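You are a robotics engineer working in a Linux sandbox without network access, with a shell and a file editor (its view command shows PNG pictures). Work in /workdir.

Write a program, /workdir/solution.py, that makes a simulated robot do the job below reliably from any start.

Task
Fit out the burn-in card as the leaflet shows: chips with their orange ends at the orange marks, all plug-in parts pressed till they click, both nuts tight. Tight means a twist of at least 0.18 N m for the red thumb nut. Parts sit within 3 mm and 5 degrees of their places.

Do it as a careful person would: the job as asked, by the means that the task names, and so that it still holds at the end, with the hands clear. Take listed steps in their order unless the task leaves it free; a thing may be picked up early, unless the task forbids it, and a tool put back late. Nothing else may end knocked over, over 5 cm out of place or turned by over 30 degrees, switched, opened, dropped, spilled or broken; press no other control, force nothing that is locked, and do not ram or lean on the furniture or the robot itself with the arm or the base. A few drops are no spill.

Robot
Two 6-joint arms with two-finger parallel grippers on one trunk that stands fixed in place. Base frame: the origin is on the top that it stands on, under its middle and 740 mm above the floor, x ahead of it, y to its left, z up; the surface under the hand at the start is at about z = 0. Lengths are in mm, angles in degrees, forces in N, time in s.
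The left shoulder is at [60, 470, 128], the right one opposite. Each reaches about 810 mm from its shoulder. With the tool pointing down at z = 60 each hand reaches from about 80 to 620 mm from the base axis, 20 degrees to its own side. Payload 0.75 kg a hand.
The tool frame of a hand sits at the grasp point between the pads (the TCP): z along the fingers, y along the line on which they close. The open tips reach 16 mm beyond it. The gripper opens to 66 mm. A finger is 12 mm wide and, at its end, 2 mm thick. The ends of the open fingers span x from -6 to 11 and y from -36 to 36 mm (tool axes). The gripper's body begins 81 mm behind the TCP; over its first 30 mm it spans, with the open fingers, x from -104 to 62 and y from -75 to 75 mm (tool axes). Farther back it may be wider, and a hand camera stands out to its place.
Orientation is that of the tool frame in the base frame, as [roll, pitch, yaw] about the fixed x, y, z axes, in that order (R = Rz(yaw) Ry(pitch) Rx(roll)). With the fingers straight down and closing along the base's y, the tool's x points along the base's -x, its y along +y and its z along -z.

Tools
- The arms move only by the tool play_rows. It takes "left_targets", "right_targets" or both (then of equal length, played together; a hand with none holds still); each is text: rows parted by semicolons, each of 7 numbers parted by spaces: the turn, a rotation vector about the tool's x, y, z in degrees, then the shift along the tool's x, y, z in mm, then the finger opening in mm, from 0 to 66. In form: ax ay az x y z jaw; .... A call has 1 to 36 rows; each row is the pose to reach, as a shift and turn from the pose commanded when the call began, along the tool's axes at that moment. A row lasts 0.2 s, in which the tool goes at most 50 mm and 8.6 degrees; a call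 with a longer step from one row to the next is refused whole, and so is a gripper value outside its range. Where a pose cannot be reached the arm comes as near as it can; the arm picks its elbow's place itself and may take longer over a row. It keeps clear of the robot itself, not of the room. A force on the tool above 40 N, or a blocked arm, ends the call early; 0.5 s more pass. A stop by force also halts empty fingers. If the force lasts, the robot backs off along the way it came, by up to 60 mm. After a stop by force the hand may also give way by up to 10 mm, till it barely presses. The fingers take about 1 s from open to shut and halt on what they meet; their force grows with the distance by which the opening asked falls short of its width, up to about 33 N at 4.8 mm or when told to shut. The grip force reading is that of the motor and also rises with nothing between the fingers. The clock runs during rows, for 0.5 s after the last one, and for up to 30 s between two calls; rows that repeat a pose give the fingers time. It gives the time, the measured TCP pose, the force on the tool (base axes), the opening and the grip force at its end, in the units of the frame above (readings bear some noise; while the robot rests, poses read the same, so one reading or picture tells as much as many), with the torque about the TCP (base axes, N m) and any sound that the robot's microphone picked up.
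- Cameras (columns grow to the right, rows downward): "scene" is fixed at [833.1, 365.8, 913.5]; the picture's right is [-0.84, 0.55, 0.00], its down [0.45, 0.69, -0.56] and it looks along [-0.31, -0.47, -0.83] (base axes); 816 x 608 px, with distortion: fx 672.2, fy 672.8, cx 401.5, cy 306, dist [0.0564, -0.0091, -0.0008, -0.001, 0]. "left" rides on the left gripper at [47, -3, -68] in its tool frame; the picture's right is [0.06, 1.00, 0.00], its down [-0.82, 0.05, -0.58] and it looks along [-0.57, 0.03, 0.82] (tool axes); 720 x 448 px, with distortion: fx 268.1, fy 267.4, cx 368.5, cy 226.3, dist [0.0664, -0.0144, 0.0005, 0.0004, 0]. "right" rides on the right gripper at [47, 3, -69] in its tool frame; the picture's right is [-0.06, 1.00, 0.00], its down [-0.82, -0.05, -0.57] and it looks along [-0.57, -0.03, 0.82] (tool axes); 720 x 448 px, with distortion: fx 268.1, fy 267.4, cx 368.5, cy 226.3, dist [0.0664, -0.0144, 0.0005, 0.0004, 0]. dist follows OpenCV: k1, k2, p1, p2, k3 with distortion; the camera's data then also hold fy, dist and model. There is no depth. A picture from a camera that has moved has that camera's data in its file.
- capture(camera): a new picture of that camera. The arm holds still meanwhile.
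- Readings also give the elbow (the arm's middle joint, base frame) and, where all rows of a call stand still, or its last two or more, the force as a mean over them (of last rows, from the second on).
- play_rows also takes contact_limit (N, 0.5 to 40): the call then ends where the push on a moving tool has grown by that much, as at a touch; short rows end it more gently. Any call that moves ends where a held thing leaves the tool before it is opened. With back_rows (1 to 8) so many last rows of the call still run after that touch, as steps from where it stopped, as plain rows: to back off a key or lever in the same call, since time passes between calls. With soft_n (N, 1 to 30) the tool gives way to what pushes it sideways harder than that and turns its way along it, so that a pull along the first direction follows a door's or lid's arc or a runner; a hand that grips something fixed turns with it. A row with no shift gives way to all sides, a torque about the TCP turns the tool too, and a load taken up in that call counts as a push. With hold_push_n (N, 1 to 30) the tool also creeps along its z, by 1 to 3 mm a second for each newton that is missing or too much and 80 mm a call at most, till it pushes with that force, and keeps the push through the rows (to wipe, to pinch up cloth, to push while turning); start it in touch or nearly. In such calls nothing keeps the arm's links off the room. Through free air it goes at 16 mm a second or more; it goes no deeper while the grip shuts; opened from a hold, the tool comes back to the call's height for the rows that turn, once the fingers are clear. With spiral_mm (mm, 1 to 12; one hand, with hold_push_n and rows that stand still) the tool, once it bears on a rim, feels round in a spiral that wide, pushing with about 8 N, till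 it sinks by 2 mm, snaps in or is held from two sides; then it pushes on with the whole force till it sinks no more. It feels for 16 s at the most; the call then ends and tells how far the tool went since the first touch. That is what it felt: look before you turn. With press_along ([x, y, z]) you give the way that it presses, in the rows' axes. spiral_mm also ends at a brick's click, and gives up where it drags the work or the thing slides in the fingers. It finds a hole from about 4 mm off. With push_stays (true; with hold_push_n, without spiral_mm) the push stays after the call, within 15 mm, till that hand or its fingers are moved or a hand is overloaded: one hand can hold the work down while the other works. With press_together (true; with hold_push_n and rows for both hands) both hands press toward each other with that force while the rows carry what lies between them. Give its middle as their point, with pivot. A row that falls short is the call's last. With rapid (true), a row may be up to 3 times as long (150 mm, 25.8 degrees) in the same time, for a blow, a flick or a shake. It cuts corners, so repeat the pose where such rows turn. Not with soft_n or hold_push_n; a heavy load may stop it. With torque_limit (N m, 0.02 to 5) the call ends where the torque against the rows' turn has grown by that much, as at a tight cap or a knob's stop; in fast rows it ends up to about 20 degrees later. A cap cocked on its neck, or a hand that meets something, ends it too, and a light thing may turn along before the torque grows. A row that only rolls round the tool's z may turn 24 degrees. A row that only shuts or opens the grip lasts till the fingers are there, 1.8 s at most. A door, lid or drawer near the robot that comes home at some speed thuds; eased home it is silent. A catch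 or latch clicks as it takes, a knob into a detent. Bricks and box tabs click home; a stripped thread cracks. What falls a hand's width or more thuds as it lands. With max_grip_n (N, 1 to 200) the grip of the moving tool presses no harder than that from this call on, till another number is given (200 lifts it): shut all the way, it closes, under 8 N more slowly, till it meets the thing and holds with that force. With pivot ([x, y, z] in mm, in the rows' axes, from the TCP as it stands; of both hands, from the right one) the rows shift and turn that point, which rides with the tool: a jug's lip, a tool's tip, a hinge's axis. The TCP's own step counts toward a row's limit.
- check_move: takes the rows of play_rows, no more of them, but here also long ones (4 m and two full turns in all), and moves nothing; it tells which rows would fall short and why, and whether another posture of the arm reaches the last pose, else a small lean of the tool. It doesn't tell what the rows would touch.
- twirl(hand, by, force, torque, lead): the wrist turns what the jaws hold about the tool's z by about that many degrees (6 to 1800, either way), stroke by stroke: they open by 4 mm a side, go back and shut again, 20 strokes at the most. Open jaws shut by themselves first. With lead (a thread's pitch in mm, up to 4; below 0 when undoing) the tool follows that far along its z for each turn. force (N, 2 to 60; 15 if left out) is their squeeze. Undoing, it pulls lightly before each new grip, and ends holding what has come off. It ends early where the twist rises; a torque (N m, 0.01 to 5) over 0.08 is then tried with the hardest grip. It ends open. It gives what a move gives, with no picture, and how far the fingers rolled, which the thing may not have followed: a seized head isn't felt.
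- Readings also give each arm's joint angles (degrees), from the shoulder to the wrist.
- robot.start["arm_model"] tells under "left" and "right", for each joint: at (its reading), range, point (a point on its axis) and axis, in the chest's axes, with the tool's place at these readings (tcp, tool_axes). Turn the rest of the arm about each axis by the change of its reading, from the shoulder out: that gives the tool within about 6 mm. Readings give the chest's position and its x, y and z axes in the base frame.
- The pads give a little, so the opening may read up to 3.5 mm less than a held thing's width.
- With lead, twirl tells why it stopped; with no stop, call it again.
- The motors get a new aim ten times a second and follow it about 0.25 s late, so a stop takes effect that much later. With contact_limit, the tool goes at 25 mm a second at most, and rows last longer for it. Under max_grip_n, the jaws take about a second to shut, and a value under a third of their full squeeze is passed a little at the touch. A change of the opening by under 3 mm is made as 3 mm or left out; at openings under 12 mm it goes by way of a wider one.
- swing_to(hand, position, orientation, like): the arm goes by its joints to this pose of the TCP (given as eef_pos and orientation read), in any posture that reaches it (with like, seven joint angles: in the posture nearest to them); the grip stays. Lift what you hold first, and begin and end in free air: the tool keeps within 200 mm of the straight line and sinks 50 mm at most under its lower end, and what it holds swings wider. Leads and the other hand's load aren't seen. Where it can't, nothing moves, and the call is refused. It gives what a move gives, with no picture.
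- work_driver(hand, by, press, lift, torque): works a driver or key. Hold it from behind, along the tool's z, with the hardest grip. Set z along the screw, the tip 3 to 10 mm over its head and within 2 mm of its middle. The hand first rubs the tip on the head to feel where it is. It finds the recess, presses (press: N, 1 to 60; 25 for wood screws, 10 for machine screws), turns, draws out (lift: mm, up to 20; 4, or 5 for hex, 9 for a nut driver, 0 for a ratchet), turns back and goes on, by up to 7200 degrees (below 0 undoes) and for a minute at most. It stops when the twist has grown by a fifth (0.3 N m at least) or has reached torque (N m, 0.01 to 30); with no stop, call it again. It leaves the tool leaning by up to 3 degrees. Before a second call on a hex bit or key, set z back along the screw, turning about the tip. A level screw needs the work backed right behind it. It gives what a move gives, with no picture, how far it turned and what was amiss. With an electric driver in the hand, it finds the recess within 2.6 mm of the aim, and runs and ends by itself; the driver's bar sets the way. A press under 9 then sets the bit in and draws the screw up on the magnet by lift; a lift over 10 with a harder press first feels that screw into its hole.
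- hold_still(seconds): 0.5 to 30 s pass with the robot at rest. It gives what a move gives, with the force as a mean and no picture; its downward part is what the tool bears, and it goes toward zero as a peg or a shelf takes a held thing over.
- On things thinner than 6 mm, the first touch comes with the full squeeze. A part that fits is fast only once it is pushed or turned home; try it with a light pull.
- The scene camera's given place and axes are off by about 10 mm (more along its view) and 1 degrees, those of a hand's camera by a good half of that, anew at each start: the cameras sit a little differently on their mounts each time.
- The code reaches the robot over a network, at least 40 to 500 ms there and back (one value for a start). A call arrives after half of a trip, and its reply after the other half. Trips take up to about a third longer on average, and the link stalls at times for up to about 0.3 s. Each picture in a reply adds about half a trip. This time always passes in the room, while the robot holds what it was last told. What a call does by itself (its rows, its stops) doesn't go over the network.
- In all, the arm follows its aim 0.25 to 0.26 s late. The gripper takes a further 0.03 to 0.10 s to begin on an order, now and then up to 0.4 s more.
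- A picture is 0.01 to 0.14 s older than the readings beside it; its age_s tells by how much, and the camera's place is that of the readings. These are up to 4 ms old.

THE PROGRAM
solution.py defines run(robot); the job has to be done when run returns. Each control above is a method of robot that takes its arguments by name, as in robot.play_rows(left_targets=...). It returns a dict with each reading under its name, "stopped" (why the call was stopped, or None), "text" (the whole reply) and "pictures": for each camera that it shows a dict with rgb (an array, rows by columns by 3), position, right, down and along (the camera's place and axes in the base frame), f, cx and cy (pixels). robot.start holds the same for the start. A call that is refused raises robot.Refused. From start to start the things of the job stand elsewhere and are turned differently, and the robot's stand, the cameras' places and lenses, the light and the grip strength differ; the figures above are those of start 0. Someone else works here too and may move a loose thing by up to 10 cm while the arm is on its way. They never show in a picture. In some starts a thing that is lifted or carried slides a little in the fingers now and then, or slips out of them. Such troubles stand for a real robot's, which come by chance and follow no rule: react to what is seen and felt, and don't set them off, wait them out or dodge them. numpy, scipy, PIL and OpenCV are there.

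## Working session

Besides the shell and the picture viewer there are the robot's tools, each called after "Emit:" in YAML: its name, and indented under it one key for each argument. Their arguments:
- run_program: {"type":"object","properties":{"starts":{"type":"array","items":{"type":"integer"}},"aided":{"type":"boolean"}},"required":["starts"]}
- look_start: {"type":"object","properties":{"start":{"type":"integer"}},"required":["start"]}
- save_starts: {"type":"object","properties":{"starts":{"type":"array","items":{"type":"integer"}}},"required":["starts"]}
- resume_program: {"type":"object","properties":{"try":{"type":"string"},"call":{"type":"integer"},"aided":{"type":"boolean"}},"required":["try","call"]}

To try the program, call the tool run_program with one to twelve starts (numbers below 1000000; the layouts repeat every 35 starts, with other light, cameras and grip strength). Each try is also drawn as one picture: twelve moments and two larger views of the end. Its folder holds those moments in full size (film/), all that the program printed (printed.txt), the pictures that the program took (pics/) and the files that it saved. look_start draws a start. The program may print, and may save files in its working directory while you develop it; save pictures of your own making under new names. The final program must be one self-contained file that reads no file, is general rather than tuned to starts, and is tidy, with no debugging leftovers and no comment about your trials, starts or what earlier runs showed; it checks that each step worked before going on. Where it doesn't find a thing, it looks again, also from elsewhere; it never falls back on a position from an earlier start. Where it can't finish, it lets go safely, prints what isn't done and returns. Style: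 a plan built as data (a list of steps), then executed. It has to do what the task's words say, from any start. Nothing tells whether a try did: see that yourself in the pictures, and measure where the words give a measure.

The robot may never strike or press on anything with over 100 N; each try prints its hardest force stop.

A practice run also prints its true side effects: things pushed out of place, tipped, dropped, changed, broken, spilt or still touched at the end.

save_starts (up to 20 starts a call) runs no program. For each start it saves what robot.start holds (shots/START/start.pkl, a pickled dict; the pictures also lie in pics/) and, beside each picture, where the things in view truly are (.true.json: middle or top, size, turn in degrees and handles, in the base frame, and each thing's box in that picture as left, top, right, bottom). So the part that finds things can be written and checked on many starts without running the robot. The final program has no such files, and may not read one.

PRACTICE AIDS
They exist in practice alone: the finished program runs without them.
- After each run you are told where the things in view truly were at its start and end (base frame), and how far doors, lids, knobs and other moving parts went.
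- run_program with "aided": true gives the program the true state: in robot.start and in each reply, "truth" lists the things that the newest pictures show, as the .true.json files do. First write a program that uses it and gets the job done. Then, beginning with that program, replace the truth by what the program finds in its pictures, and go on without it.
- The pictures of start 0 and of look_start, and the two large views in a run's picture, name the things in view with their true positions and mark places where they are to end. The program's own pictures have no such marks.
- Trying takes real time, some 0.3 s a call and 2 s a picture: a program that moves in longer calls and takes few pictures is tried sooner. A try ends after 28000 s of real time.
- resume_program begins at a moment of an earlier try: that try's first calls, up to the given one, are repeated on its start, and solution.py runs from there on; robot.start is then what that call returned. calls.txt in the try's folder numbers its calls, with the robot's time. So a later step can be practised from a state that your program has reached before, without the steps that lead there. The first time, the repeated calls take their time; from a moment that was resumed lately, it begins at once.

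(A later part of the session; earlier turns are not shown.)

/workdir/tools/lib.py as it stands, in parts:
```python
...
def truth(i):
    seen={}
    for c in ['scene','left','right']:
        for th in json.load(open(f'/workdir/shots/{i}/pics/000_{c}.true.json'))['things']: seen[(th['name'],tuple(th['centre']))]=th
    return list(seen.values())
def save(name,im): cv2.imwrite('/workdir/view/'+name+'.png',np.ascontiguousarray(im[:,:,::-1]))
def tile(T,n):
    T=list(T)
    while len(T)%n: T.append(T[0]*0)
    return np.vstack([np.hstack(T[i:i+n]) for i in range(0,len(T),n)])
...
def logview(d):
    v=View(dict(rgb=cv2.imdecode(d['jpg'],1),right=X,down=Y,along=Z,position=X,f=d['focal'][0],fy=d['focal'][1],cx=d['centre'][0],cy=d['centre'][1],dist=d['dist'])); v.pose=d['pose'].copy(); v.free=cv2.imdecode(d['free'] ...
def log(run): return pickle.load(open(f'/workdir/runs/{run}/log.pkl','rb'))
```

```bash
cd /workdir && cat src/60_arm.py src/80_bench.py
```

```text
# ---------------------------------------------------------------- moving an arm


class Mishap(Exception):
    """Something went wrong that a fresh look and another try may put right."""


def read_pose(reply, side):
    pose = shift(reply[f"{side}_eef_pos"])
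    pose[:3, :3] = Rotation.from_euler("xyz", reply[f"{side}_orientation"], degrees=True).as_matrix()
    return pose


class Arm:
    """One arm. `q` is what its joints read and `aim` what they were last told; friction keeps the two apart."""
    STIFFNESS = np.array([43, 265, 227, 10.4, 37, 10.4])  # N m per radian
    LAG = np.array([[-.15, -1.9, -1.2, -.3, -.4, -.35], [.15, -.15, -.1, .3, .4, .35]])  # falling, rising

    def __init__(self, robot, side):
        self.robot, self.side = robot, side
        self.signs = np.array([-1, 1, 1, -1, 1, -1] if side == "left" else [1] * 6)
        self.shoulder = np.add(robot.start["chest position"], robot.start["arm_model"][side]["point"][1])
        mount = inv(read_pose(robot.start, side)) @ View(robot.start["pictures"][side]).pose
        self.model = Calibration(self.shoulder, mount)
        self.lag, self.jaw, self.sounds = self.LAG.copy(), OPEN, []
        self.load = np.zeros((0, 3))
        self.read(robot.start)
        self.aim, self.aim_known = self.q + self.lag.mean(0), False

    @property
    def tool(self):
        return self.model.tool(self.q)

    def read(self, reply):
        coarse = np.delete(reply[f"{self.side}_joint angles"], 2) * self.signs
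        self.q = joints_near(self.shoulder, coarse, read_pose(reply, self.side))
        self.width = reply[f"{self.side}_grip_width"]
        self.force = np.array(reply.get(f"{self.side}_mean force", reply[f"{self.side}_ft_force"]))
        self.stopped, self.text = reply["stopped"], reply["text"]

    def lose_aim(self):
        self.aim, self.aim_known = self.q + self.lag.mean(0), False

    def regain_aim(self):
        """Rows count from the aim, so after a stop it is set outright. For free air only."""
        if not self.aim_known:
            aim = np.clip(self.aim, JOINT_LOW, JOINT_HIGH)
            pose = forward(self.shoulder, aim)
            self.read(self.robot.swing_to(
                hand=self.side, position=pose[:3, 3].tolist(), like=np.insert(aim * self.signs, 2, 0).tolist(),
                orientation=Rotation.from_matrix(pose[:3, :3]).as_euler("xyz", degrees=True).tolist()))
            self.aim, self.aim_known = aim, not self.stopped

    def play(self, aims, jaw=None, **options):
        """Plays one row for each aim. Tells whether they all ran."""
        self.jaw = self.jaw if jaw is None else float(np.clip(jaw, 0, OPEN))
        for first in range(0, len(aims), 36):
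            chunk = np.array(aims[first:first + 36])
            moves = untwist(inv(forward(self.shoulder, self.aim)) @ forward(self.shoulder, chunk))
            rows = ";".join(" ".join(f"{v:.3f}" for v in (*move[3:], *move[:3], self.jaw)) for move in moves)
            self.read(self.robot.play_rows(**{f"{self.side}_targets": rows}, **options))
            self.aim = chunk[-1]
            if self.stopped:
                self.lose_aim()
                return False
        return True

    def grip(self, jaw):
        self.play([self.aim], jaw)

    def paced(self, path, speed):
        """Rows along a path of joint angles, `speed` mm a row at most, starting and ending gently."""
        distance, angle = apart(forward(self.shoulder, path[:-1]), forward(self.shoulder, path[1:]))
        effort = np.maximum.reduce([distance / speed, angle / min(8, speed / 2), np.abs(np.diff(path, axis=0)).max(1) / 10])
        done = np.concatenate([[0], np.cumsum(effort)])
        count = int(np.ceil(done[-1] + 1))
        pace = np.minimum(1, (np.minimum(np.arange(count), np.arange(count)[::-1]) + 1) / 2)
        marks = np.cumsum(pace) / pace.sum() * done[-1]
        return np.column_stack([np.interp(marks, done, column) for column in path.T])

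    def follow(self, path, speed=45., jaw=None):
        """Takes the joints along a path, each aim leading by the lag that friction causes."""
        before, rows = self.q, self.paced(np.vstack([self.q, path]), speed)
        steps, lag, aims = np.diff(np.vstack([self.q, rows]), axis=0), self.aim - self.q, [self.aim]
        for row, step in zip(rows, steps):
            lag = np.where(np.abs(step) < .02, lag, np.where(step > 0, self.lag[1], self.lag[0]))
            aims.append(row + lag.clip(self.lag[0] - .5, self.lag[1] + .5))
        if not self.play(self.split(np.array(aims)), jaw):
            raise Mishap(f"the {self.side} arm was stopped: {self.stopped}")
        if np.abs(self.q - rows[-1]).max() > 4:
            self.lose_aim()
            raise Mishap(f"the {self.side} arm did not get where it was sent")
        return before, steps[-1]

    def split(self, aims):
        """The aims after the first one, with more put in where a row would be too long."""
        poses = forward(self.shoulder, aims)
        distance, angle = apart(poses[:-1], poses[1:])
        counts = np.ceil(np.maximum(distance / 49, angle / 8.4)).astype(int).clip(1)
        return np.vstack([np.linspace(a, b, n + 1)[1:] for a, b, n in zip(aims, aims[1:], counts)])

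    def learn_lag(self, step):
        """Takes the lag that is left after a move through free air as the one to expect next."""
        for joint in np.flatnonzero(np.abs(step) > .02):
            way = int(step[joint] > 0)
            seen = np.clip(self.aim[joint] - self.q[joint], self.LAG[way, joint] - 1, self.LAG[way, joint] + 1)
            self.lag[way, joint] += .6 * (seen - self.lag[way, joint])

    def line_to(self, tool):
        """The joints' path for a straight move of the tool."""
        start = self.tool
        path = self.model.joints(nudge(start, np.linspace(0, 1, 9)[1:, None] * offset(start, tool)))
        if not within_limits(path, -1.5).all():
            raise Mishap(f"the {self.side} arm cannot reach that far")
        return path

    def glide(self, tool, speed=12., jaw=None, free=True):
        _, step = self.follow(self.line_to(tool), speed, jaw)
        if free:
            self.learn_lag(step)

    def settle(self, tool, point=TIP, tolerance=.7, tries=5):
        """Creeps up on a pose in free air. Gives the error that is left at a point of the tool."""
        goal = self.line_to(tool)[-1]
        levers = np.linalg.norm(jacobian(self.shoulder, goal) * np.array([[1, 1, .4, 1.5, 1.5, 1]]).T, axis=0)
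        for attempt in range(tries + 1):
            error = carry(tool, point) - carry(self.tool, point)
            if attempt == tries or (np.linalg.norm(error * (1, 1, .4)) < tolerance and apart(tool, self.tool)[1] < .8):
                return error
            gap = goal - self.q
            step = np.where(np.abs(gap) * levers > .4 * tolerance, gap, 0)
            aim = np.where(step == 0, self.aim, goal + np.where(step > 0, self.lag[1], self.lag[0]))
            if not self.play(self.split(np.linspace(self.aim, aim, 3))):
                raise Mishap(f"the {self.side} arm was stopped: {self.stopped}")
            self.learn_lag(step)

    def hand_points(self, jaw=None):
        opening = self.width if len(self.load) or jaw is None else max(jaw, self.width)
        return np.vstack([finger_points(opening, min(self.width, opening if jaw is None else jaw)), self.load])

    def travel(self, goal, space, jaw=None, margin=14):
        """Goes to joint angles, with the shoulder raised as far as it takes to pass over everything."""
        straight = np.linspace(self.q, goal, 41)
        lifts = np.arange(0, 80, 2.)
        raised = straight[:, None] - lifts[:, None] * np.eye(6)[1]
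        free = space.clearance(self.model.frames(raised), self.hand_points(jaw), margin) > 0
        free &= (raised[..., 1] >= JOINT_LOW[1]) | (lifts == 0)
        if not free.any(1).all():
            raise Mishap(f"there is no clear way for the {self.side} arm")
        needed = lifts[free.argmax(1)]
        apart_by = np.abs(np.arange(41)[:, None] - np.arange(41)).clip(1) - 1
        lift = (needed - apart_by * np.abs(goal - self.q).max() / 60).max(1).clip(0)
        lift = np.minimum(lift, np.where(free, lifts, 0).max(1))
        path = np.vstack([straight - lift[:, None] * np.eye(6)[1], goal])
        if not self.aim_known:
            self.follow(np.linspace(self.q, path[0] - np.eye(6)[1], 3), 20.)
            self.regain_aim()
        path = np.vstack([np.linspace(a, b, 4)[1:] for a, b in zip([self.q, *path], path)])
        self.learn_lag(self.follow(path, jaw=jaw)[1])

    def capture(self):
        """A picture from the hand's camera, at the pose that the calibration gives it."""
        return self.view_from(self.robot.capture(camera=self.side))

    def view_from(self, reply):
        view = View(reply["pictures"][self.side])
        self.q = joints_near(self.shoulder, self.q, view.pose @ inv(self.model.given_mount))
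        view.q, view.opening = self.q, self.width
        self.place_view(view)
        return view

    def place_view(self, view):
        tool = self.model.tool(view.q)
        view.pose, view.free = tool @ self.model.mount(), np.ones_like(view.free)
        mask_fingers(view, tool, view.opening, 4 if self.model.finger_sights else 25)

    def viewpoints(self, target, distance, slants, space, margin):
        """Joint angles from which the camera sees the target past the fingers, and its lines of sight."""
        slant, azimuth, roll = (v.ravel() for v in np.meshgrid(slants, np.arange(0, 360, 20), np.arange(0, 360, 30)))
        sights = shift(target) @ turn(2, azimuth) @ turn(1, 180 - slant) @ turn(2, roll)
        q = self.model.joints(sights @ shift(0, 0, -distance) @ inv(SIGHT))
        good = within_limits(q, 3) & (np.abs(q[:, 3]) < 80) & (q[:, 4] > 20)
        q, sights = q[good], sights[good]
        good = space.clearance(self.model.frames(q), self.hand_points(OPEN), margin) > 0
        return q[good], sights[good, :3, 2]


# ---------------------------------------------------------------- the workplace

PARKED = {"left": np.array([25, -20, 95, 0, 100, 0.]), "right": np.array([-25, -20, 95, 0, 100, 0.])}


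class Bench:
    """The robot and all that it knows about its table. The card's pose anchors the frame of every measurement."""

    def __init__(self, robot):
        self.robot = robot
        self.arms = {side: Arm(robot, side) for side in ("left", "right")}
        self.card = self.leaflet = self.scene_pose = None
        self.trays, self.parts = [], []

    def space(self, without=None):
        solids = card_solids(self.card) + leaflet_solids(self.leaflet)
        solids += [solid for tray in self.trays for solid in tray_solids(*tray)]
        solids += [part.solid() for part in self.parts if part is not without]
        ring = carry(turn(2, np.arange(0, 360, 30)), [X])[:, 0]
        bases = [arm.model.base()[:3, 3] * (1, 1, 0) + radius * ring + top * Z
                 for arm in self.arms.values() for radius, top in ((104, 25), (78, 170))]
        return Space(solids, bases)

    def clear_view(self):
        """Lifts both hands off the table's middle before anything on it is known."""
        for arm in self.arms.values():
            arm.aim = arm.q - 8 * np.eye(6)[1]
            arm.regain_aim()
            arm.travel(PARKED[arm.side], Space([block(shift(250, 0, 100), (300, 700, 200))]))

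    def scene(self):
        view = View(self.robot.capture(camera="scene")["pictures"]["scene"])
        view.pose = view.pose if self.scene_pose is None else self.scene_pose
        return view

    def take_bearings(self):
        view = self.scene()
        fit = find_card(view)
        if fit is None:
            raise Mishap("the card is not to be seen")
        sight = fit.pose[:3, 3] - view.eye
        self.card = level(shift(-sight * fit.pose[2, 3] / sight[2]) @ fit.pose)
        view.pose = self.scene_pose = self.card @ inv(fit.pose) @ view.pose
        self.leaflet, self.trays = find_leaflet(view), find_trays(view)
        if self.leaflet is None:
            raise Mishap("the leaflet is not to be seen")

    def use(self, side):
        """Gives one arm the table to itself."""
        for arm in self.arms.values():
            if arm.side != side and np.abs(arm.q - PARKED[arm.side]).max() > 5:
                arm.travel(PARKED[arm.side], self.space())
        return self.arms[side]

    def learn_fingers(self, arm, view):
        """Finds where the camera sits on the hand."""
        edges = finger_edges(view.opening)
        bare = view.unmasked(arm.model.mount())
        starts = shift(steps_around(6) if not arm.model.finger_sights else np.zeros((1, 3)))
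        radii = (3, 2) if arm.model.finger_sights else (16, 10, 6, 4, 3, 2)
        fit = best_fit([bare], lambda eye: edges, starts, [6, 6, 6, .6, .6, .6], radii, .9, least=6., prior=np.eye(4))
        if fit.hits >= 48:
            arm.model.add_fingers(bare, fit)
            arm.place_view(view)

    def learn_card(self, arm, view):
        """Improves an arm's calibration by a picture of the card. Gives the fit, or None where it is poor."""
        known = len(arm.model.card_sights)
        turns = steps_around(3, (3, 3, 0) if known < 2 else (1, 1, 0) if known < 6 else (0, 0, 0))
        starts = [view.pose @ twist([0, 0, 0, *step]) @ inv(view.pose) @ self.card for step in turns]
        radii, spread = ((14, 10, 6, 4, 3, 2, 2), [30, 30, 30, 6, 6, 6]) if known < 6 else ((5, 3, 2, 2), [4, 4, 4, 1, 1, 1])
        fit = best_fit([view], card_edges, starts, spread, radii, .8)
        if fit.share < .65 or fit.hits < 60:
            return None
        arm.model.add_card(view.q, view, fit, self.card)
        arm.place_view(view)
        return fit

    def calibrate(self, side, count=9):
        """Shows the card to a hand's camera from postures that differ as much as they can."""
        arm, space = self.use(side), self.space()
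        target = carry(self.card, (0, 40 * np.sign(arm.shoulder[1]), BOARD_Z))
        visited = []
        while len(arm.model.card_sights) < count:
            if len(visited) > 2 * count:
                raise Mishap(f"the {side} camera does not make out the card")
            settled = len(arm.model.card_sights) >= 3
            options = [arm.viewpoints(target, distance, (0, 15, 30, 45), space, 25 if settled else 55)
                       for distance in (200, 260, 330)]
            q, sights = (np.vstack(column) for column in zip(*options))
            novelty = np.min([np.linalg.norm((q - old) * (2, 2, 1, 1, 1, .4), axis=1) for old in visited], 0) if visited else 0
            visited.append(q[np.argmax(novelty * (.3 + settled) - 60 * sights[:, 2] - .15 * np.abs(q - arm.q).max(1))])
            arm.travel(visited[-1], space, OPEN if len(visited) % 3 else 30., 20 if settled else 45)
            view = arm.capture()
            self.learn_fingers(arm, view)
            self.learn_card(arm, view)

    def ground(self, point, kind):
        """How a part may rest near a point: as pairs of a tilt and the height of its lowest corner."""
        ways = [(np.eye(4), 0.)]
        for pose, size in self.trays:
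            local = carry(inv(pose), point)[:2]
            beyond = np.abs(local) - np.array(size) / 2
            ways[0] = (np.eye(4), TRAY_FLOOR) if beyond.max() < 0 else ways[0]
            axis = int(beyond.argmax())
            if abs(beyond.max() + 2) < .6 * kind.size[0] + 4:
                hinge = np.cross(Z, pose[:3, axis] * np.sign(local[axis]))
                ways += [(twist([0, 0, 0, *hinge * angle]), height) for angle, height in ((-6, TRAY_FLOOR), (17, 0), (25, 0))]
        return ways

    def on_table(self, point):
        """Whether a loose part is to be expected at a point: not on the leaflet, an arm's base or the card."""
        card, leaflet = np.abs(carry(inv(self.card), point)), carry(inv(self.leaflet), point)
        return (100 < point[0] < 800 and abs(point[1]) < 750 and (card[0] > 95 or card[1] > 135)
                and not (leaflet[0] < 0 and abs(leaflet[1]) < 210)
                and all(np.linalg.norm((point - arm.model.base()[:3, 3])[:2]) > 95 for arm in self.arms.values()))

    def unobstructed(self, view, but=None):
        """A picture without the pixels of the card, the leaflet, the bases and the known parts."""
        fixed = [card_solids(self.card)[0], np.vstack(leaflet_solids(self.leaflet))]
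        return view.without(fixed + [part.solid() for part in self.parts if part is not but])
```

```bash
cd /workdir && cat src/65_room.py src/68_finding.py
```

```text
# ---------------------------------------------------------------- finding the card, the trays and the leaflet

LEAFLET_SIZE = (420., 298.)
LEAFLET_LEAN = shift(0, 0, 4) @ turn(1, -30)
TRAY_SIZES = ((300., 272.), (300., 282.))
TRAY_FLOOR, TRAY_RIM = 8., 11.
PLAN_CELL = 4.
PLAN = np.stack(np.meshgrid(np.arange(150, 850, PLAN_CELL), np.arange(-800, 800, PLAN_CELL)), -1)


def colour_lead(view, channel, rivals):
    """By what share one colour channel exceeds the stronger of its rivals."""
    return (view.smooth[..., channel] - view.smooth[..., rivals].max(-1)) / (view.smooth[..., channel] + 15)


def find_pattern(view, values, z, patches, count, spacing):
    """The poses at which level patches (x, y, length, width, weight) best match a picture of values."""
    pixels = view.project(np.dstack([PLAN, np.full(PLAN.shape[:2], z)]))
    plan, found, half = view.sample(pixels, values.astype(np.float32)), [], 70
    for yaw in range(-180, 180, 4):
        kernel = np.zeros((2 * half + 1,) * 2, np.float32)
        for x, y, length, width, weight in patches:
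            corners = block(turn(2, yaw) @ shift(x, y, 0), (length, width, 0))[:, :2] / PLAN_CELL + half
            cv2.fillConvexPoly(kernel, cv2.convexHull(np.round(16 * corners).astype(np.int32)), weight, shift=4)
        score = cv2.filter2D(plan, -1, kernel, borderType=cv2.BORDER_CONSTANT)
        for _ in range(count):
            _, best, _, cell = cv2.minMaxLoc(score)
            cv2.circle(score, cell, int(spacing / PLAN_CELL), -1e9, -1)
            found.append((best, shift(*PLAN[cell[::-1]], 0) @ turn(2, yaw)))
    chosen = []
    for _, pose in sorted(found, key=lambda item: -item[0]):
        if len(chosen) < count and all(apart(pose, other)[0] > spacing for other in chosen):
            chosen.append(pose)
    return chosen


def best_fit(views, model, starts, spread, radii, enough, **options):
    """Fits from one start after the other, till one is good enough."""
    best = None
    for start in starts:
        fit = fit_edges(views, model, start, spread, radii, **options)
        best = fit if best is None or fit.hits > best.hits else best
        if best.share >= enough and best.hits > 40:
            break
    return best


def steps_around(length, reach=(1, 1, 1)):
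    """The steps to the neighbours in a grid, shortest first."""
    return length * np.array(sorted(itertools.product(*(range(-n, n + 1) for n in reach)), key=np.linalg.norm), float)


def level(pose, z=0.):
    return shift(pose[0, 3], pose[1, 3], z) @ turn(2, heading(pose[:3, 0]))


def find_card(view):
    """Fits the card in a picture of the whole table, or gives None."""
    greenness = np.clip(colour_lead(view, 1, [0]) / .12, 0, 1) * (colour_lead(view, 2, [1]) < .03) - .2
    patches = [(0, 0, 225, 304, -.5), (0, 0, *BOARD_SIZE, 1.)] + [(*socket[:4], -.5) for socket in SOCKETS.values()]
    starts = [shift(step) @ rough @ turn(2, flip) for rough in find_pattern(view, greenness, BOARD_Z, patches, 4, 20)
              for step in steps_around(12, (2, 2, 0)) for flip in (0, 180)]
    fit = best_fit([view], card_edges, starts, [20, 20, 20, 1, 1, 4], (10, 6, 4, 3, 2), .75)
    return fit if fit.share > .55 and fit.hits > 80 else None


def find_trays(view):
    """Pose and size of each tray."""
    trays = []
    blueness = np.clip(colour_lead(view, 2, [0]) / .2, 0, 1) - .5
    for rough in find_pattern(view, blueness, TRAY_RIM, [(0, 0, 350, 325, -3.), (0, 0, 300, 275, 1.)], 2, 280):
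        options = []
        for size, yaw in itertools.product(TRAY_SIZES, (0, 90)):
            edges = Edges.join([e for _, _, e in rectangle(0, 0, TRAY_RIM, *size, [25] * 4, (-1, 0, 1))])
            fit = fit_edges([view], lambda eye: edges, rough @ turn(2, yaw), [20, 20, 2, .1, .1, 4], (12, 8, 4, 3, 2))
            options.append((fit.hits, level(fit.pose), size))
        hits, pose, size = max(options, key=lambda option: option[0])
        if hits > 25:
            trays.append((pose, size))
    return trays


def leaflet_edges(_):
    """The sheet's rim, and that of its picture from above."""
    pieces = []
    for (left, right, low, high), count, tint in (((-210, 210, 0, 298), 16, (0, 0, 0)), ((52.5, 149, 11, 79), 8, (-.33,) * 3)):
        a, b, c, d = (0, left, low), (0, right, low), (0, right, high), (0, left, high)
        pieces += [Edges.line(*side, count, tint) for side in ((a, b, -Z), (b, c, Y), (c, d, Z), (d, a, -Y))]
    return Edges.join(pieces).moved(LEAFLET_LEAN)


def find_leaflet(view):
    """The pose of the leaflet's foot, found by the two dark green pictures on its bottom row, or None."""
    paleness = np.log(view.smooth.min(2) + 15) - np.clip(colour_lead(view, 1, [0]) / .2, 0, 1)
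    paleness = cv2.GaussianBlur(paleness, (0, 0), 1.5)
    dark = [(0, y, z) for y in (62, 100, 139) for z in (18, 32)] + [(0, -138, 38), (0, -95, 25), (0, -65, 42)]
    pale = [(0, y, z) for y in (-185, -25, 25, 175) for z in (20, 65)] + [(0, -135, 14), (0, -65, 80)]
    best = []
    for yaw in range(-24, 25, 4):
        x, y = (v.ravel() for v in np.meshgrid(np.arange(100, 400, 6), np.arange(-350, 350, 6)))
        poses = shift(np.column_stack([x, y, 0 * x])) @ turn(2, yaw)
        inked, blank = (np.sort(view.sample(view.project(carry(poses @ LEAFLET_LEAN, p)), paleness)) for p in (dark, pale))
        score = blank[:, :6].mean(1) - inked[:, -6:].mean(1)
        best += [(score[k], poses[k]) for k in np.argsort(-score)[:5]]
    starts = [pose for _, pose in sorted(best, key=lambda item: -item[0])]
    fit = best_fit([view], leaflet_edges, starts, [10, 10, 5, .6, .6, 4], (8, 5, 3, 2), .7)
    return level(fit.pose) if fit.hits > 40 else None


def leaflet_solids(foot):
    width, length = LEAFLET_SIZE
    return [block(foot @ LEAFLET_LEAN @ shift(0, 0, s), (6, width + 6, 12)) for s in np.arange(5, length + 5, 10)]


def tray_solids(pose, size):
    rims = [block(pose @ shift(outward * (np.array([*size, 0]) / 2 - 2.5) + TRAY_RIM / 2 * Z),
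                  np.where(outward, 5, (*size, TRAY_RIM))) for outward in (X, -X, Y, -Y)]
    return rims + [block(pose @ shift(0, 0, TRAY_FLOOR / 2), (*size, TRAY_FLOOR))]


def card_solids(card):
    blocks = [(0, 0, *CARD_SIZE)] + [(x, y, 8, 8, STUD_TOP) for x, y in STUDS.values()]
    blocks += [(x, y, length, width, BOARD_Z + height) for x, y, length, width, height in SOCKETS.values()]
    blocks += [(17, y, 28, 12, BOARD_Z + 10) for y in (-120, 120)]  # capacitors
    return [block(card @ shift(x, y, top / 2), (length, width, top)) for x, y, length, width, top in blocks]


# ---------------------------------------------------------------- finding and measuring parts


def match(view, kind, poses):
    """For each pose: how well the colours in and around the part's outline agree, and what share of it shows."""
    eyes = carry(inv(poses), [view.eye])[:, 0]
    rims = kind.rims.only(slice(None, None, 2))
    rim = kind.facing(eyes)[:, ::2].prod(-1) < 0
    across = unit(np.cross(rims.along, rims.points - eyes[:, None]))
    across *= np.sign((across * rims.outward).sum(-1, keepdims=True))
    width = 2.2 * np.maximum(1, np.linalg.norm(eyes, axis=1) / view.focal[0])[:, None, None]
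    inner, outer = (view.project(carry(poses, rims.points + way * width * across)) for way in (-1, 1))
    shown = rim * view.sample(inner, view.free, nearest=True) * view.sample(outer, view.free, nearest=True)
    inside, outside = (view.sample(pixels, view.likeness(kind.colour)) / 100 for pixels in (inner, outer))
    step = ramp(np.linalg.norm(view.sample(inner) - view.sample(outer), axis=-1), 10, 45)
    score = ((.5 * inside + .5 * (inside - outside).clip(0) * step + .2 * step) * shown).sum(1) / (1.2 * shown.sum(1) + 1e-6)
    for x, y, z, length, width, colour in kind.marks:
        pixels = view.project(carry(poses, block(shift(x, y, z), (.5 * length, .6 * width, 0))[::2]))
        marked = view.sample(pixels, view.likeness(colour)).mean(1) / 100
        score += .3 * (marked - .7) * (unit(eyes)[:, 2] > .3) - .1 * (unit(eyes)[:, 2] <= .3)
    return score, shown.sum(1) / rim.sum(1)


def shade_in(view, kind, pose):
    """The log of the brightness of the part's upper face against that of the ground around it."""
    solid = kind.solid(pose)
    top = solid[np.argsort(-solid[:, 2])[:kind.sides]]
    ring = pose[:3, 3] + carry(turn(2, np.arange(0, 360, 20)), [(min(kind.size[0], 40), 0, 0)])[:, 0]
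    inside, around = (view.sample(view.project(points)).max(1) for points in ((top + top.mean(0)) / 2, ring))
    return np.log((np.median(inside) + 8) / (np.percentile(around, 65) + 8))


def agreement(views, kind, pose):
    """The match over all pictures that show the place, from 0 to about 1."""
    scores, weights, shades = [], [], []
    for view in views:
        (score,), (shown,) = match(view, kind, pose[None])
        if shown > (.2 if kind is BAR else .55):
            scores.append(score)
            weights.append(shown * view.focal[0] / np.linalg.norm(view.eye - pose[:3, 3]))
            shades.append(0 if kind.shade is None else shade_in(view, kind, pose) - kind.shade)
    if not scores:
        return 0.
    return np.average(scores, weights=weights) - .6 * ramp(abs(np.median(shades)), .15 if kind.shade is None or kind.shade > -.5 else .5, 1.2)


def showing(views, point, most):
    """The pictures that show a point best."""
    views = [view for view in views if view.shows(point + 8 * CORNERS).mean() > .5]
    return sorted(views, key=lambda view: np.linalg.norm(view.eye - point) / view.focal[0])[:most]


def fit_part(views, kind, pose, spread, coarse=(6, 4, 2)):
    """Fits by colour first, which shadows do not disturb, and then by the edges themselves."""
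    rough = fit_edges([view.tinted(kind.colour) for view in views], kind.silhouette, pose, spread, coarse, least=8.)
    return fit_edges(views, kind.edges, rough.pose, spread, (2.5, 2, 2), least=4., prior=pose)


def seeds(view, colour, radius):
    """Points on the table at the middles of blobs of a colour, given how wide such a part is at least."""
    pixels = np.stack(np.meshgrid(*(np.arange(n) for n in view.free.shape[::-1])), -1)
    mask = view.likeness(colour) > 50
    mask = cv2.morphologyEx(mask.astype(np.uint8), cv2.MORPH_OPEN, np.ones((3, 3)))
    depth = cv2.distanceTransform(cv2.morphologyEx(mask, cv2.MORPH_CLOSE, np.ones((7, 7))) & view.free, cv2.DIST_L2, 5)
    depth = cv2.GaussianBlur(depth, (0, 0), 2)
    peaks = pixels[(depth >= cv2.dilate(depth, np.ones((13, 13)))) & (depth > 1.2)]
    if not len(peaks):
        return np.zeros((0, 3))
    points = view.at_height(peaks, 20)
    wide = depth[peaks[:, 1], peaks[:, 0]] * np.linalg.norm(points - view.eye, axis=1) / view.focal[0]
    return points[np.argsort(-wide)][(np.sort(wide)[::-1] > radius) & (np.sort(wide)[::-1] < 36)]


def guesses(view, kind, point, ground):
    """Poses in which a part may lie near a point. `ground` gives the tilts and heights that the place allows."""
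    step = 30 if kind.sides > 4 else 5 if kind is BAR else 15
    ways = (turn(2, np.arange(0, 360 if kind.marks else 180, step))[:, None] @ kind.rests()).reshape(-1, 4, 4)
    poses = np.vstack([kind.set_on(tilt @ ways, height) for tilt, height in ground(point, kind)])
    ray = point - view.eye
    poses[:, :2, 3] = view.eye[:2] + ray[:2] * (poses[:, 2:3, 3] - view.eye[2]) / ray[2]
    return poses


def identify(views, kind, point, ground):
    """The best pose for a part of this kind near a point, with its agreement."""
    views = showing(views, point, 4)
    if not views:
        return 0., None
    poses = guesses(views[0], kind, point, ground)
    for steps, kept in ((steps_around(6, (1, 1, 0)), 40), (steps_around(3, (1, 1, 0)), 40)):
        poses = (shift(steps)[:, None] @ poses).reshape(-1, 4, 4)
        scores = 0
        for view in views[:1 if len(poses) > 1000 else 3]:
            score, shown = match(view, kind, poses)
            scores = scores + np.where(shown > .5, score, .3)
        poses = poses[np.argsort(-scores)[:kept]]
    if agreement(views, kind, poses[0]) < .35:
        return 0., None
    starts = []
    for pose in poses:
        if len(starts) < 4 and all(apart(pose @ kind.lookalikes, other)[1].min() > 14 for other in starts):
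            starts.append(pose)
    fits = [fit_part(views, kind, pose, [6, 6, 2, 3, 3, 12]) for pose in starts]
    return max(((agreement(views, kind, fit.pose) * (.6 + .4 * min(1, fit.share / .7)), fit.pose) for fit in fits),
               key=lambda item: item[0])


def find_parts(views, wanted, ground, allowed):
    """Finds parts by kind, `wanted[kind]` of each at most, at points that `allowed` lets pass."""
    candidates = []
    for colour in dict.fromkeys(kind.colour for kind in wanted):
        kinds = [kind for kind in wanted if kind.colour == colour]
        tried = [(shift(0, 0, -99), 0)]
        for view in views:
            for point in seeds(view, "orange", 1.5) if colour == "chip" else seeds(view, colour, 4.5):
                ray = unit(point - view.eye)
                if not allowed(point) or any(np.linalg.norm(np.cross(pose[:3, 3] - point, ray)) < reach for pose, reach in tried):
                    continue
                tried.append((shift(point), 7))
                for kind in kinds:
                    starts = [point] if colour != "chip" else point + steps_around(13, (1, 1, 0))[1:5]
                    score, pose = max((identify(views, kind, start, ground) for start in starts), key=lambda item: item[0])
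                    if score > .5:
                        candidates.append((score, kind, pose))
                        tried.append((pose, (20 if score > .7 else 8)))
    found = []
    for score, kind, pose in sorted(candidates, key=lambda item: -item[0]):
        crowded = any(apart(pose, other.pose)[0] < .4 * (kind.size[:2].min() + other.kind.size[:2].min()) for other in found)
        if not crowded and sum(other.kind is kind for other in found) < wanted[kind]:
            found.append(Part(kind, pose, showing(views, pose[:3, 3], 4), oriented=bool(kind.marks) or not kind.labelled))
            found[-1].score = score
    find_parts.all = candidates
    return found
```

```bash
cd /workdir && cat build.sh dev/spy.py dev/survey.py tools/lib.py tools/ed.py tools/det.py; ls runs; ls start0/pics
```

```text
#!/bin/bash
cd /workdir
cat src/[0-9]*.py > solution.py
if [ -n "$1" ]; then cat dev/spy.py >> solution.py; for f in "$@"; do cat dev/$f.py >> solution.py; done; fi
python -m py_compile solution.py && wc -l solution.py


# ================================================================ DEV
import pickle, time, traceback
np.set_printoptions(precision=1, suppress=True, linewidth=200)
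LOG = []
class Spy:
    def __init__(s, robot):
        s.r = robot; s.start = robot.start; s.Refused = robot.Refused; s.n = 0; s.truth = None; s.t = 0; s.last = None
        s.keys = set(robot.start)
    def __getattr__(s, name):
        def call(**k):
            s.n += 1
            r = getattr(s.r, name)(**k)
            s.truth = r.get("truth", s.truth); s.t = r.get("time", s.t); s.last = r
            new = set(r) - s.keys
            if new: print("NEWKEYS", s.n, name, {k: r[k] for k in new if k != "truth"}) if not any("allow" in k or k=="taken" for k in new) else 0; s.keys |= new
            if r.get("stopped"): print("STOP", s.n, name, r["stopped"])
            return r
        return call
CALLS = []
_play = Arm.play
def spy_play(self, aims, jaw=None, **o):
    q0 = self.q.copy(); r = _play(self, aims, jaw, **o)
    extra = [l for l in self.text.split("\n") if not l.startswith(("left", "right", "time", "chest", "truth"))]
    CALLS.append(dict(n=self.robot.n, side=self.side, q0=q0, q=self.q.copy(), aims=np.array(aims), force=self.force, width=self.width, extra=extra))
    if extra and any(extra): print("TEXT", self.robot.n, extra)
    return r
Arm.play = spy_play
def keep(tag, view, **more):
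    LOG.append(dict(tag=tag, jpg=cv2.imencode(".png", view.rgb)[1], pose=view.pose.copy(), free=cv2.imencode(".png", view.free)[1], focal=view.focal, centre=view.centre, dist=view.dist, **more))
def dump(): pickle.dump(LOG, open("log.pkl", "wb")); pickle.dump(CALLS, open("calls.pkl", "wb"))
def run(robot):
    robot = Spy(robot); t0 = time.time()
    try:
        b = Bench(robot); b.clear_view(); b.take_bearings()
        v = b.scene(); keep("scene", v, truth=robot.truth, card=b.card, leaflet=b.leaflet, trays=b.trays)
        print("card", b.card[:3, 3], "leaflet", b.leaflet[:3, 3], len(b.trays))
        lc = b.learn_card
        def spy_card(arm, view):
            f = lc(arm, view); (print("card fit failed", arm.q) if f is None else 0); keep("card", view, side=arm.side, q=arm.q, fit=f and (f.pose, f.information), mount=arm.model.given_mount)
            return f
        b.learn_card = spy_card
        for side in ("left", "right"):
            b.calibrate(side); arm = b.arms[side]; print(side, arm.model.values, "lag", arm.lag.ravel(), robot.t, time.time() - t0)
            tray = min(b.trays, key=lambda t: abs(t[0][1, 3] - arm.shoulder[1]))[0]; sp = b.space()
            targets = [carry(tray, (x, y, 10)) for x, y in ((-70, -70), (80, -70), (80, 70), (-70, 70))] + [carry(tray, (-230, 0, 10))] * (side == "right")
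            for k, target in enumerate(targets):
                q, s = arm.viewpoints(target, 260, (0, 15, 30), sp, 30)
                if not len(q): print("no view"); continue
                want = unit(unit((carry(tray, (0, 0, 10)) - target)) * .4 - Z)
                arm.travel(q[np.argmax(300 * s @ want - .1 * np.abs(q - arm.q).max(1))], sp, OPEN)
                v = arm.capture(); keep("survey", v, side=side, truth=robot.truth)
            for target in [carry(tray, (0, 0, 60))]:
                for yaw in (0, 90):
                    T = shift(target) @ turn(2, heading(target - arm.shoulder) + yaw) @ DOWN
                    if not within_limits(arm.model.joints(shift(0, 0, 30) @ T)): continue
                    arm.travel(arm.model.joints(shift(0, 0, 30) @ T), sp); n = robot.n
                    arm.glide(T); e0 = T[:3, 3] - arm.tool[:3, 3]; e = arm.settle(T); print("settle", e0, e, robot.n - n)
    except Exception:
        traceback.print_exc(file=__import__("sys").stdout)
    print("calls", robot.n, "sim", robot.t, "real", time.time() - t0); dump()
import glob,pickle,json,sys,os,time
for _f in sorted(glob.glob('/workdir/src/[0-9]*.py')): exec(compile(open(_f).read(),_f,'exec'))
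np.set_printoptions(precision=2,suppress=True,linewidth=200)
def shot(i): return pickle.load(open(f'/workdir/shots/{i}/start.pkl','rb'))
def truth(i):
    seen={}
    for c in ['scene','left','right']:
        for th in json.load(open(f'/workdir/shots/{i}/pics/000_{c}.true.json'))['things']: seen[(th['name'],tuple(th['centre']))]=th
    return list(seen.values())
def save(name,im): cv2.imwrite('/workdir/view/'+name+'.png',np.ascontiguousarray(im[:,:,::-1]))
def tile(T,n):
    T=list(T)
    while len(T)%n: T.append(T[0]*0)
    return np.vstack([np.hstack(T[i:i+n]) for i in range(0,len(T),n)])
def dots(im,uv,col=(255,0,0),s=1,r=1):
    for u in np.reshape(uv,(-1,2)):
        if np.abs(u).max()<3000: cv2.circle(im,(int(((u[0]+.5)*s-.5)*16),int(((u[1]+.5)*s-.5)*16)),int(16*r),col,-1,cv2.LINE_AA,4)
    return im
def reading(r,side):
    T=shift(r[side+'_eef_pos']); T[:3,:3]=Rotation.from_euler('xyz',r[side+'_orientation'],degrees=True).as_matrix(); return T
SH={'left':np.array([60,470,128.]),'right':np.array([60,-470,128.])}
def logview(d):
    v=View(dict(rgb=cv2.imdecode(d['jpg'],1),right=X,down=Y,along=Z,position=X,f=d['focal'][0],fy=d['focal'][1],cx=d['centre'][0],cy=d['centre'][1],dist=d['dist'])); v.pose=d['pose'].copy(); v.free=cv2.imdecode(d['free'],0); return v
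def log(run): return pickle.load(open(f'/workdir/runs/{run}/log.pkl','rb'))
def sub(f,*pairs):
    p='/workdir/src/'+f if '/' not in f else '/workdir/'+f; s=open(p).read()
    for a,b in pairs:
        assert a in s,(f,a); s=s.replace(a,b)
    open(p,'w').write(s)
def between(f,a,b,new):
    p='/workdir/src/'+f if '/' not in f else '/workdir/'+f; s=open(p).read(); i=s.index(a); j=len(s) if b is None else s.index(b,i+1)
    open(p,'w').write(s[:i]+new+s[j:])
from lib import *
def bench(run):
    L=log(run); n=int(run.split('start')[1])%35
    class R: start=shot(n)
    b=Bench(R); s=L[0]; b.card,b.leaflet,b.trays=s['card'],s['leaflet'],s['trays']; return b,L,n
def draw(v,parts,s=1):
    im=cv2.resize(v.rgb,None,fx=s,fy=s) if s!=1 else v.rgb.copy()
    for p in parts:
        if not v.shows(p.pose[None,:3,3])[0]: continue
        e=p.kind.edges(carry(inv(p.pose),v.eye)).moved(p.pose); dots(im,v.project(e.points),(0,255,0),s,.8)
    return im
if __name__=='__main__':
  T=[]
  for run in sys.argv[1:]:
    b,L,n=bench(run); V=[b.unobstructed(logview(d)) for d in L if d['tag']=='survey']; t=time.time()
    P=find_parts(V,{k:k.count for k in KINDS if k is not BAR},b.ground,b.on_table); print(run,len(P),'%.1fs'%(time.time()-t))
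    tr=L[0]['truth']; c=tr[0]['centre']; W=shift(c[0],c[1],0)@inv(b.card)
    for p in sorted(P,key=lambda p:p.kind.name):
        q=W@p.pose; t=min(tr,key=lambda t:np.linalg.norm(q[:3,3]-t['centre'])); d=q[:3,3]-t['centre']
        print('  %-8s %.2f'%(p.kind.name[:8],p.score),q[:3,3].round(),'tilt %.0f'%np.degrees(np.arccos(np.abs(q[2,:3]).max())),'up',np.abs(q[2,:3]).argmax(),*((t['name'][:6],d.round(1),t['tilt']) if np.linalg.norm(d)<25 else ()))
    print('  rejected',[(k.name[:5],round(s,2)) for s,k,pose in find_parts.all if all(apart(pose,p.pose)[0]>8 or p.kind is not k for p in P)])
    T+=[draw(v,P)[:300,60:660] for v in V[1::3]]
  save('a',tile(T,3))
003_start5
004_start0
005_start12
005_start8
006_start8
007_start17
008_start0
009_start19
009_start4
009_start6
009_start9
000_left.json
000_left.png
000_right.json
000_right.png
000_scene.json
000_scene.png
```

View /workdir/start0/pics/000_scene.png

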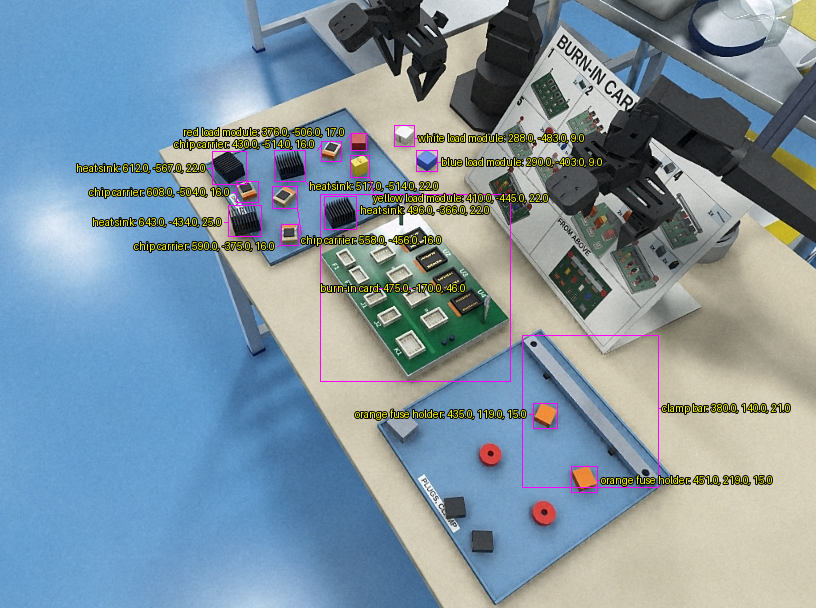

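```bash
cd /workdir && ls runs/009_start4 runs/009_start4/film; cat runs/009_start4/printed.txt; python -c "
import sys; sys.path.insert(0,'tools')
from lib import *
for t in truth(0): print(t)
"
```

```text
runs/009_start4:
calls.pkl
calls.txt
film
film.png
log.pkl
pics
printed.txt
solution.py

runs/009_start4/film:
00_0s.png
01_8s.png
02_16s.png
03_33s.png
04_49s.png
05_62s.png
06_72s.png
07_84s.png
08_99s.png
09_112s.png
10_125s.png
11_137s.png
card [458.7 -92.2   0. ] leaflet [ 272.2 -109.3    0. ] 2
left [  0.    0.1  -0.5   0.1   0.6   0.8  -0.4   1.7   5.2  -0.3   0.7  -0.3 -20.8 -25.5  -5.2  -0.3   0.    0.4] lag [-0.1 -1.7 -1.7 -0.5 -0.3 -0.   0.2 -0.1  0.2  0.6  0.7  0.6] 48.5 53.42489051818848
settle [-1.1 -1.6 -0.1] [ 1.1  0.3 -0.3] 6
settle [-0.2 -0.9 -0.1] [ 0.1  0.6 -0.6] 3
right [  0.   -0.1   0.3  -1.4  -2.1  -2.   -4.3   1.9   9.7  -0.5   0.3  -0.2 -20.3 -23.3   1.6  -0.2   0.1   0.6] lag [-0.1 -1.4 -0.6 -0.5  0.1 -0.2  0.1 -0.5 -0.6  0.4  0.2  0.2] 109.3 117.9600477218628
settle [ 0.8  0.9 -0.6] [ 0.2  0.1 -0.2] 6
settle [-0.6  0.4 -0.3] [ 0.5 -0.1 -0. ] 2
calls 84 sim 136.9 real 145.6685757637024
{'name': 'burn-in card', 'centre': [475.0, -170.0, 46.0], 'size': [270.0, 190.0, 92.0], 'yaw': 90.0, 'tilt': 0, 'foot_top_z': [0.0, 92.0], 'box': [420, 65, 745, 247]}
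{'name': 'heat sink', 'centre': [517.0, -514.0, 22.0], 'size': [36.0, 44.0, 28.0], 'yaw': -102.0, 'tilt': 0, 'foot_top_z': [8.0, 36.0], 'box': [260, 206, 283, 245]}
{'name': 'heat sink', 'centre': [612.0, -567.0, 22.0], 'size': [36.0, 44.0, 28.0], 'yaw': -171.0, 'tilt': 0, 'foot_top_z': [8.0, 36.0], 'box': [241, 260, 271, 293]}
{'name': 'heat sink', 'centre': [643.0, -434.0, 25.0], 'size': [36.0, 44.0, 28.0], 'yaw': 76.0, 'tilt': 0, 'foot_top_z': [11.0, 39.0], 'box': [324, 270, 352, 306]}
{'name': 'heat sink', 'centre': [496.0, -366.0, 22.0], 'size': [36.0, 44.0, 28.0], 'yaw': -97.0, 'tilt': 0, 'foot_top_z': [8.0, 36.0], 'box': [359, 183, 391, 226]}
{'name': 'clamp bar', 'centre': [380.0, 140.0, 21.0], 'size': [262.0, 20.0, 10.0], 'yaw': 90.0, 'tilt': 0, 'foot_top_z': [16.0, 26.0]}
{'name': 'chip carrier', 'centre': [430.0, -514.0, 16.0], 'size': [26.0, 34.0, 15.0], 'yaw': 126.0, 'tilt': 0, 'foot_top_z': [8.0, 23.0], 'box': [222, 139, 264, 178]}
{'name': 'chip carrier', 'centre': [608.0, -504.0, 16.0], 'size': [26.0, 34.0, 15.0], 'yaw': 175.0, 'tilt': 0, 'foot_top_z': [8.0, 23.0], 'box': [277, 260, 303, 278]}
{'name': 'chip carrier', 'centre': [558.0, -456.0, 16.0], 'size': [26.0, 34.0, 15.0], 'yaw': -65.0, 'tilt': 0, 'foot_top_z': [8.0, 23.0], 'box': [300, 229, 329, 256]}
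{'name': 'chip carrier', 'centre': [590.0, -375.0, 16.0], 'size': [26.0, 34.0, 15.0], 'yaw': -26.0, 'tilt': 0, 'foot_top_z': [8.0, 23.0], 'box': [359, 244, 387, 268]}
{'name': 'yellow load module', 'centre': [410.0, -445.0, 22.0], 'size': [18.0, 28.0, 28.0], 'yaw': 90.0, 'tilt': 0, 'foot_top_z': [8.0, 36.0], 'box': [282, 124, 310, 159]}
{'name': 'red load module', 'centre': [376.0, -506.0, 17.0], 'size': [18.0, 28.0, 28.0], 'yaw': -20.0, 'tilt': 90, 'foot_top_z': [8.0, 26.0], 'box': [210, 88, 251, 131]}
{'name': 'white load module', 'centre': [288.0, -483.0, 9.0], 'size': [18.0, 28.0, 28.0], 'yaw': -158.0, 'tilt': 90, 'foot_top_z': [0.0, 18.0], 'box': [199, -3, 248, 22]}
{'name': 'blue load module', 'centre': [290.0, -403.0, 9.0], 'size': [18.0, 28.0, 28.0], 'yaw': 105.0, 'tilt': 90, 'foot_top_z': [0.0, 18.0], 'box': [300, 0, 337, 15]}
{'name': 'orange fuse holder', 'centre': [451.0, 219.0, 15.0], 'size': [24.0, 13.0, 26.0], 'yaw': 166.0, 'tilt': 90, 'foot_top_z': [8.0, 21.0]}
{'name': 'orange fuse holder', 'centre': [435.0, 119.0, 15.0], 'size': [24.0, 13.0, 26.0], 'yaw': -63.0, 'tilt': 90, 'foot_top_z': [8.0, 21.0]}
```

```bash
cd /workdir && ls view; python -c "
import sys; sys.path.insert(0,'tools')
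from lib import *
L=log('006_start8'); print(len(L), L[0].keys())
T=[logview(d).rgb[20:260,200:540] for d in L]
save('a',tile(T[:20],4)); save('b',tile(T[20:],4))
"
```

```text
a.png
b.png
c.png
32 dict_keys(['tag', 'jpg', 'pose', 'free', 'focal', 'centre', 'dist'])
```

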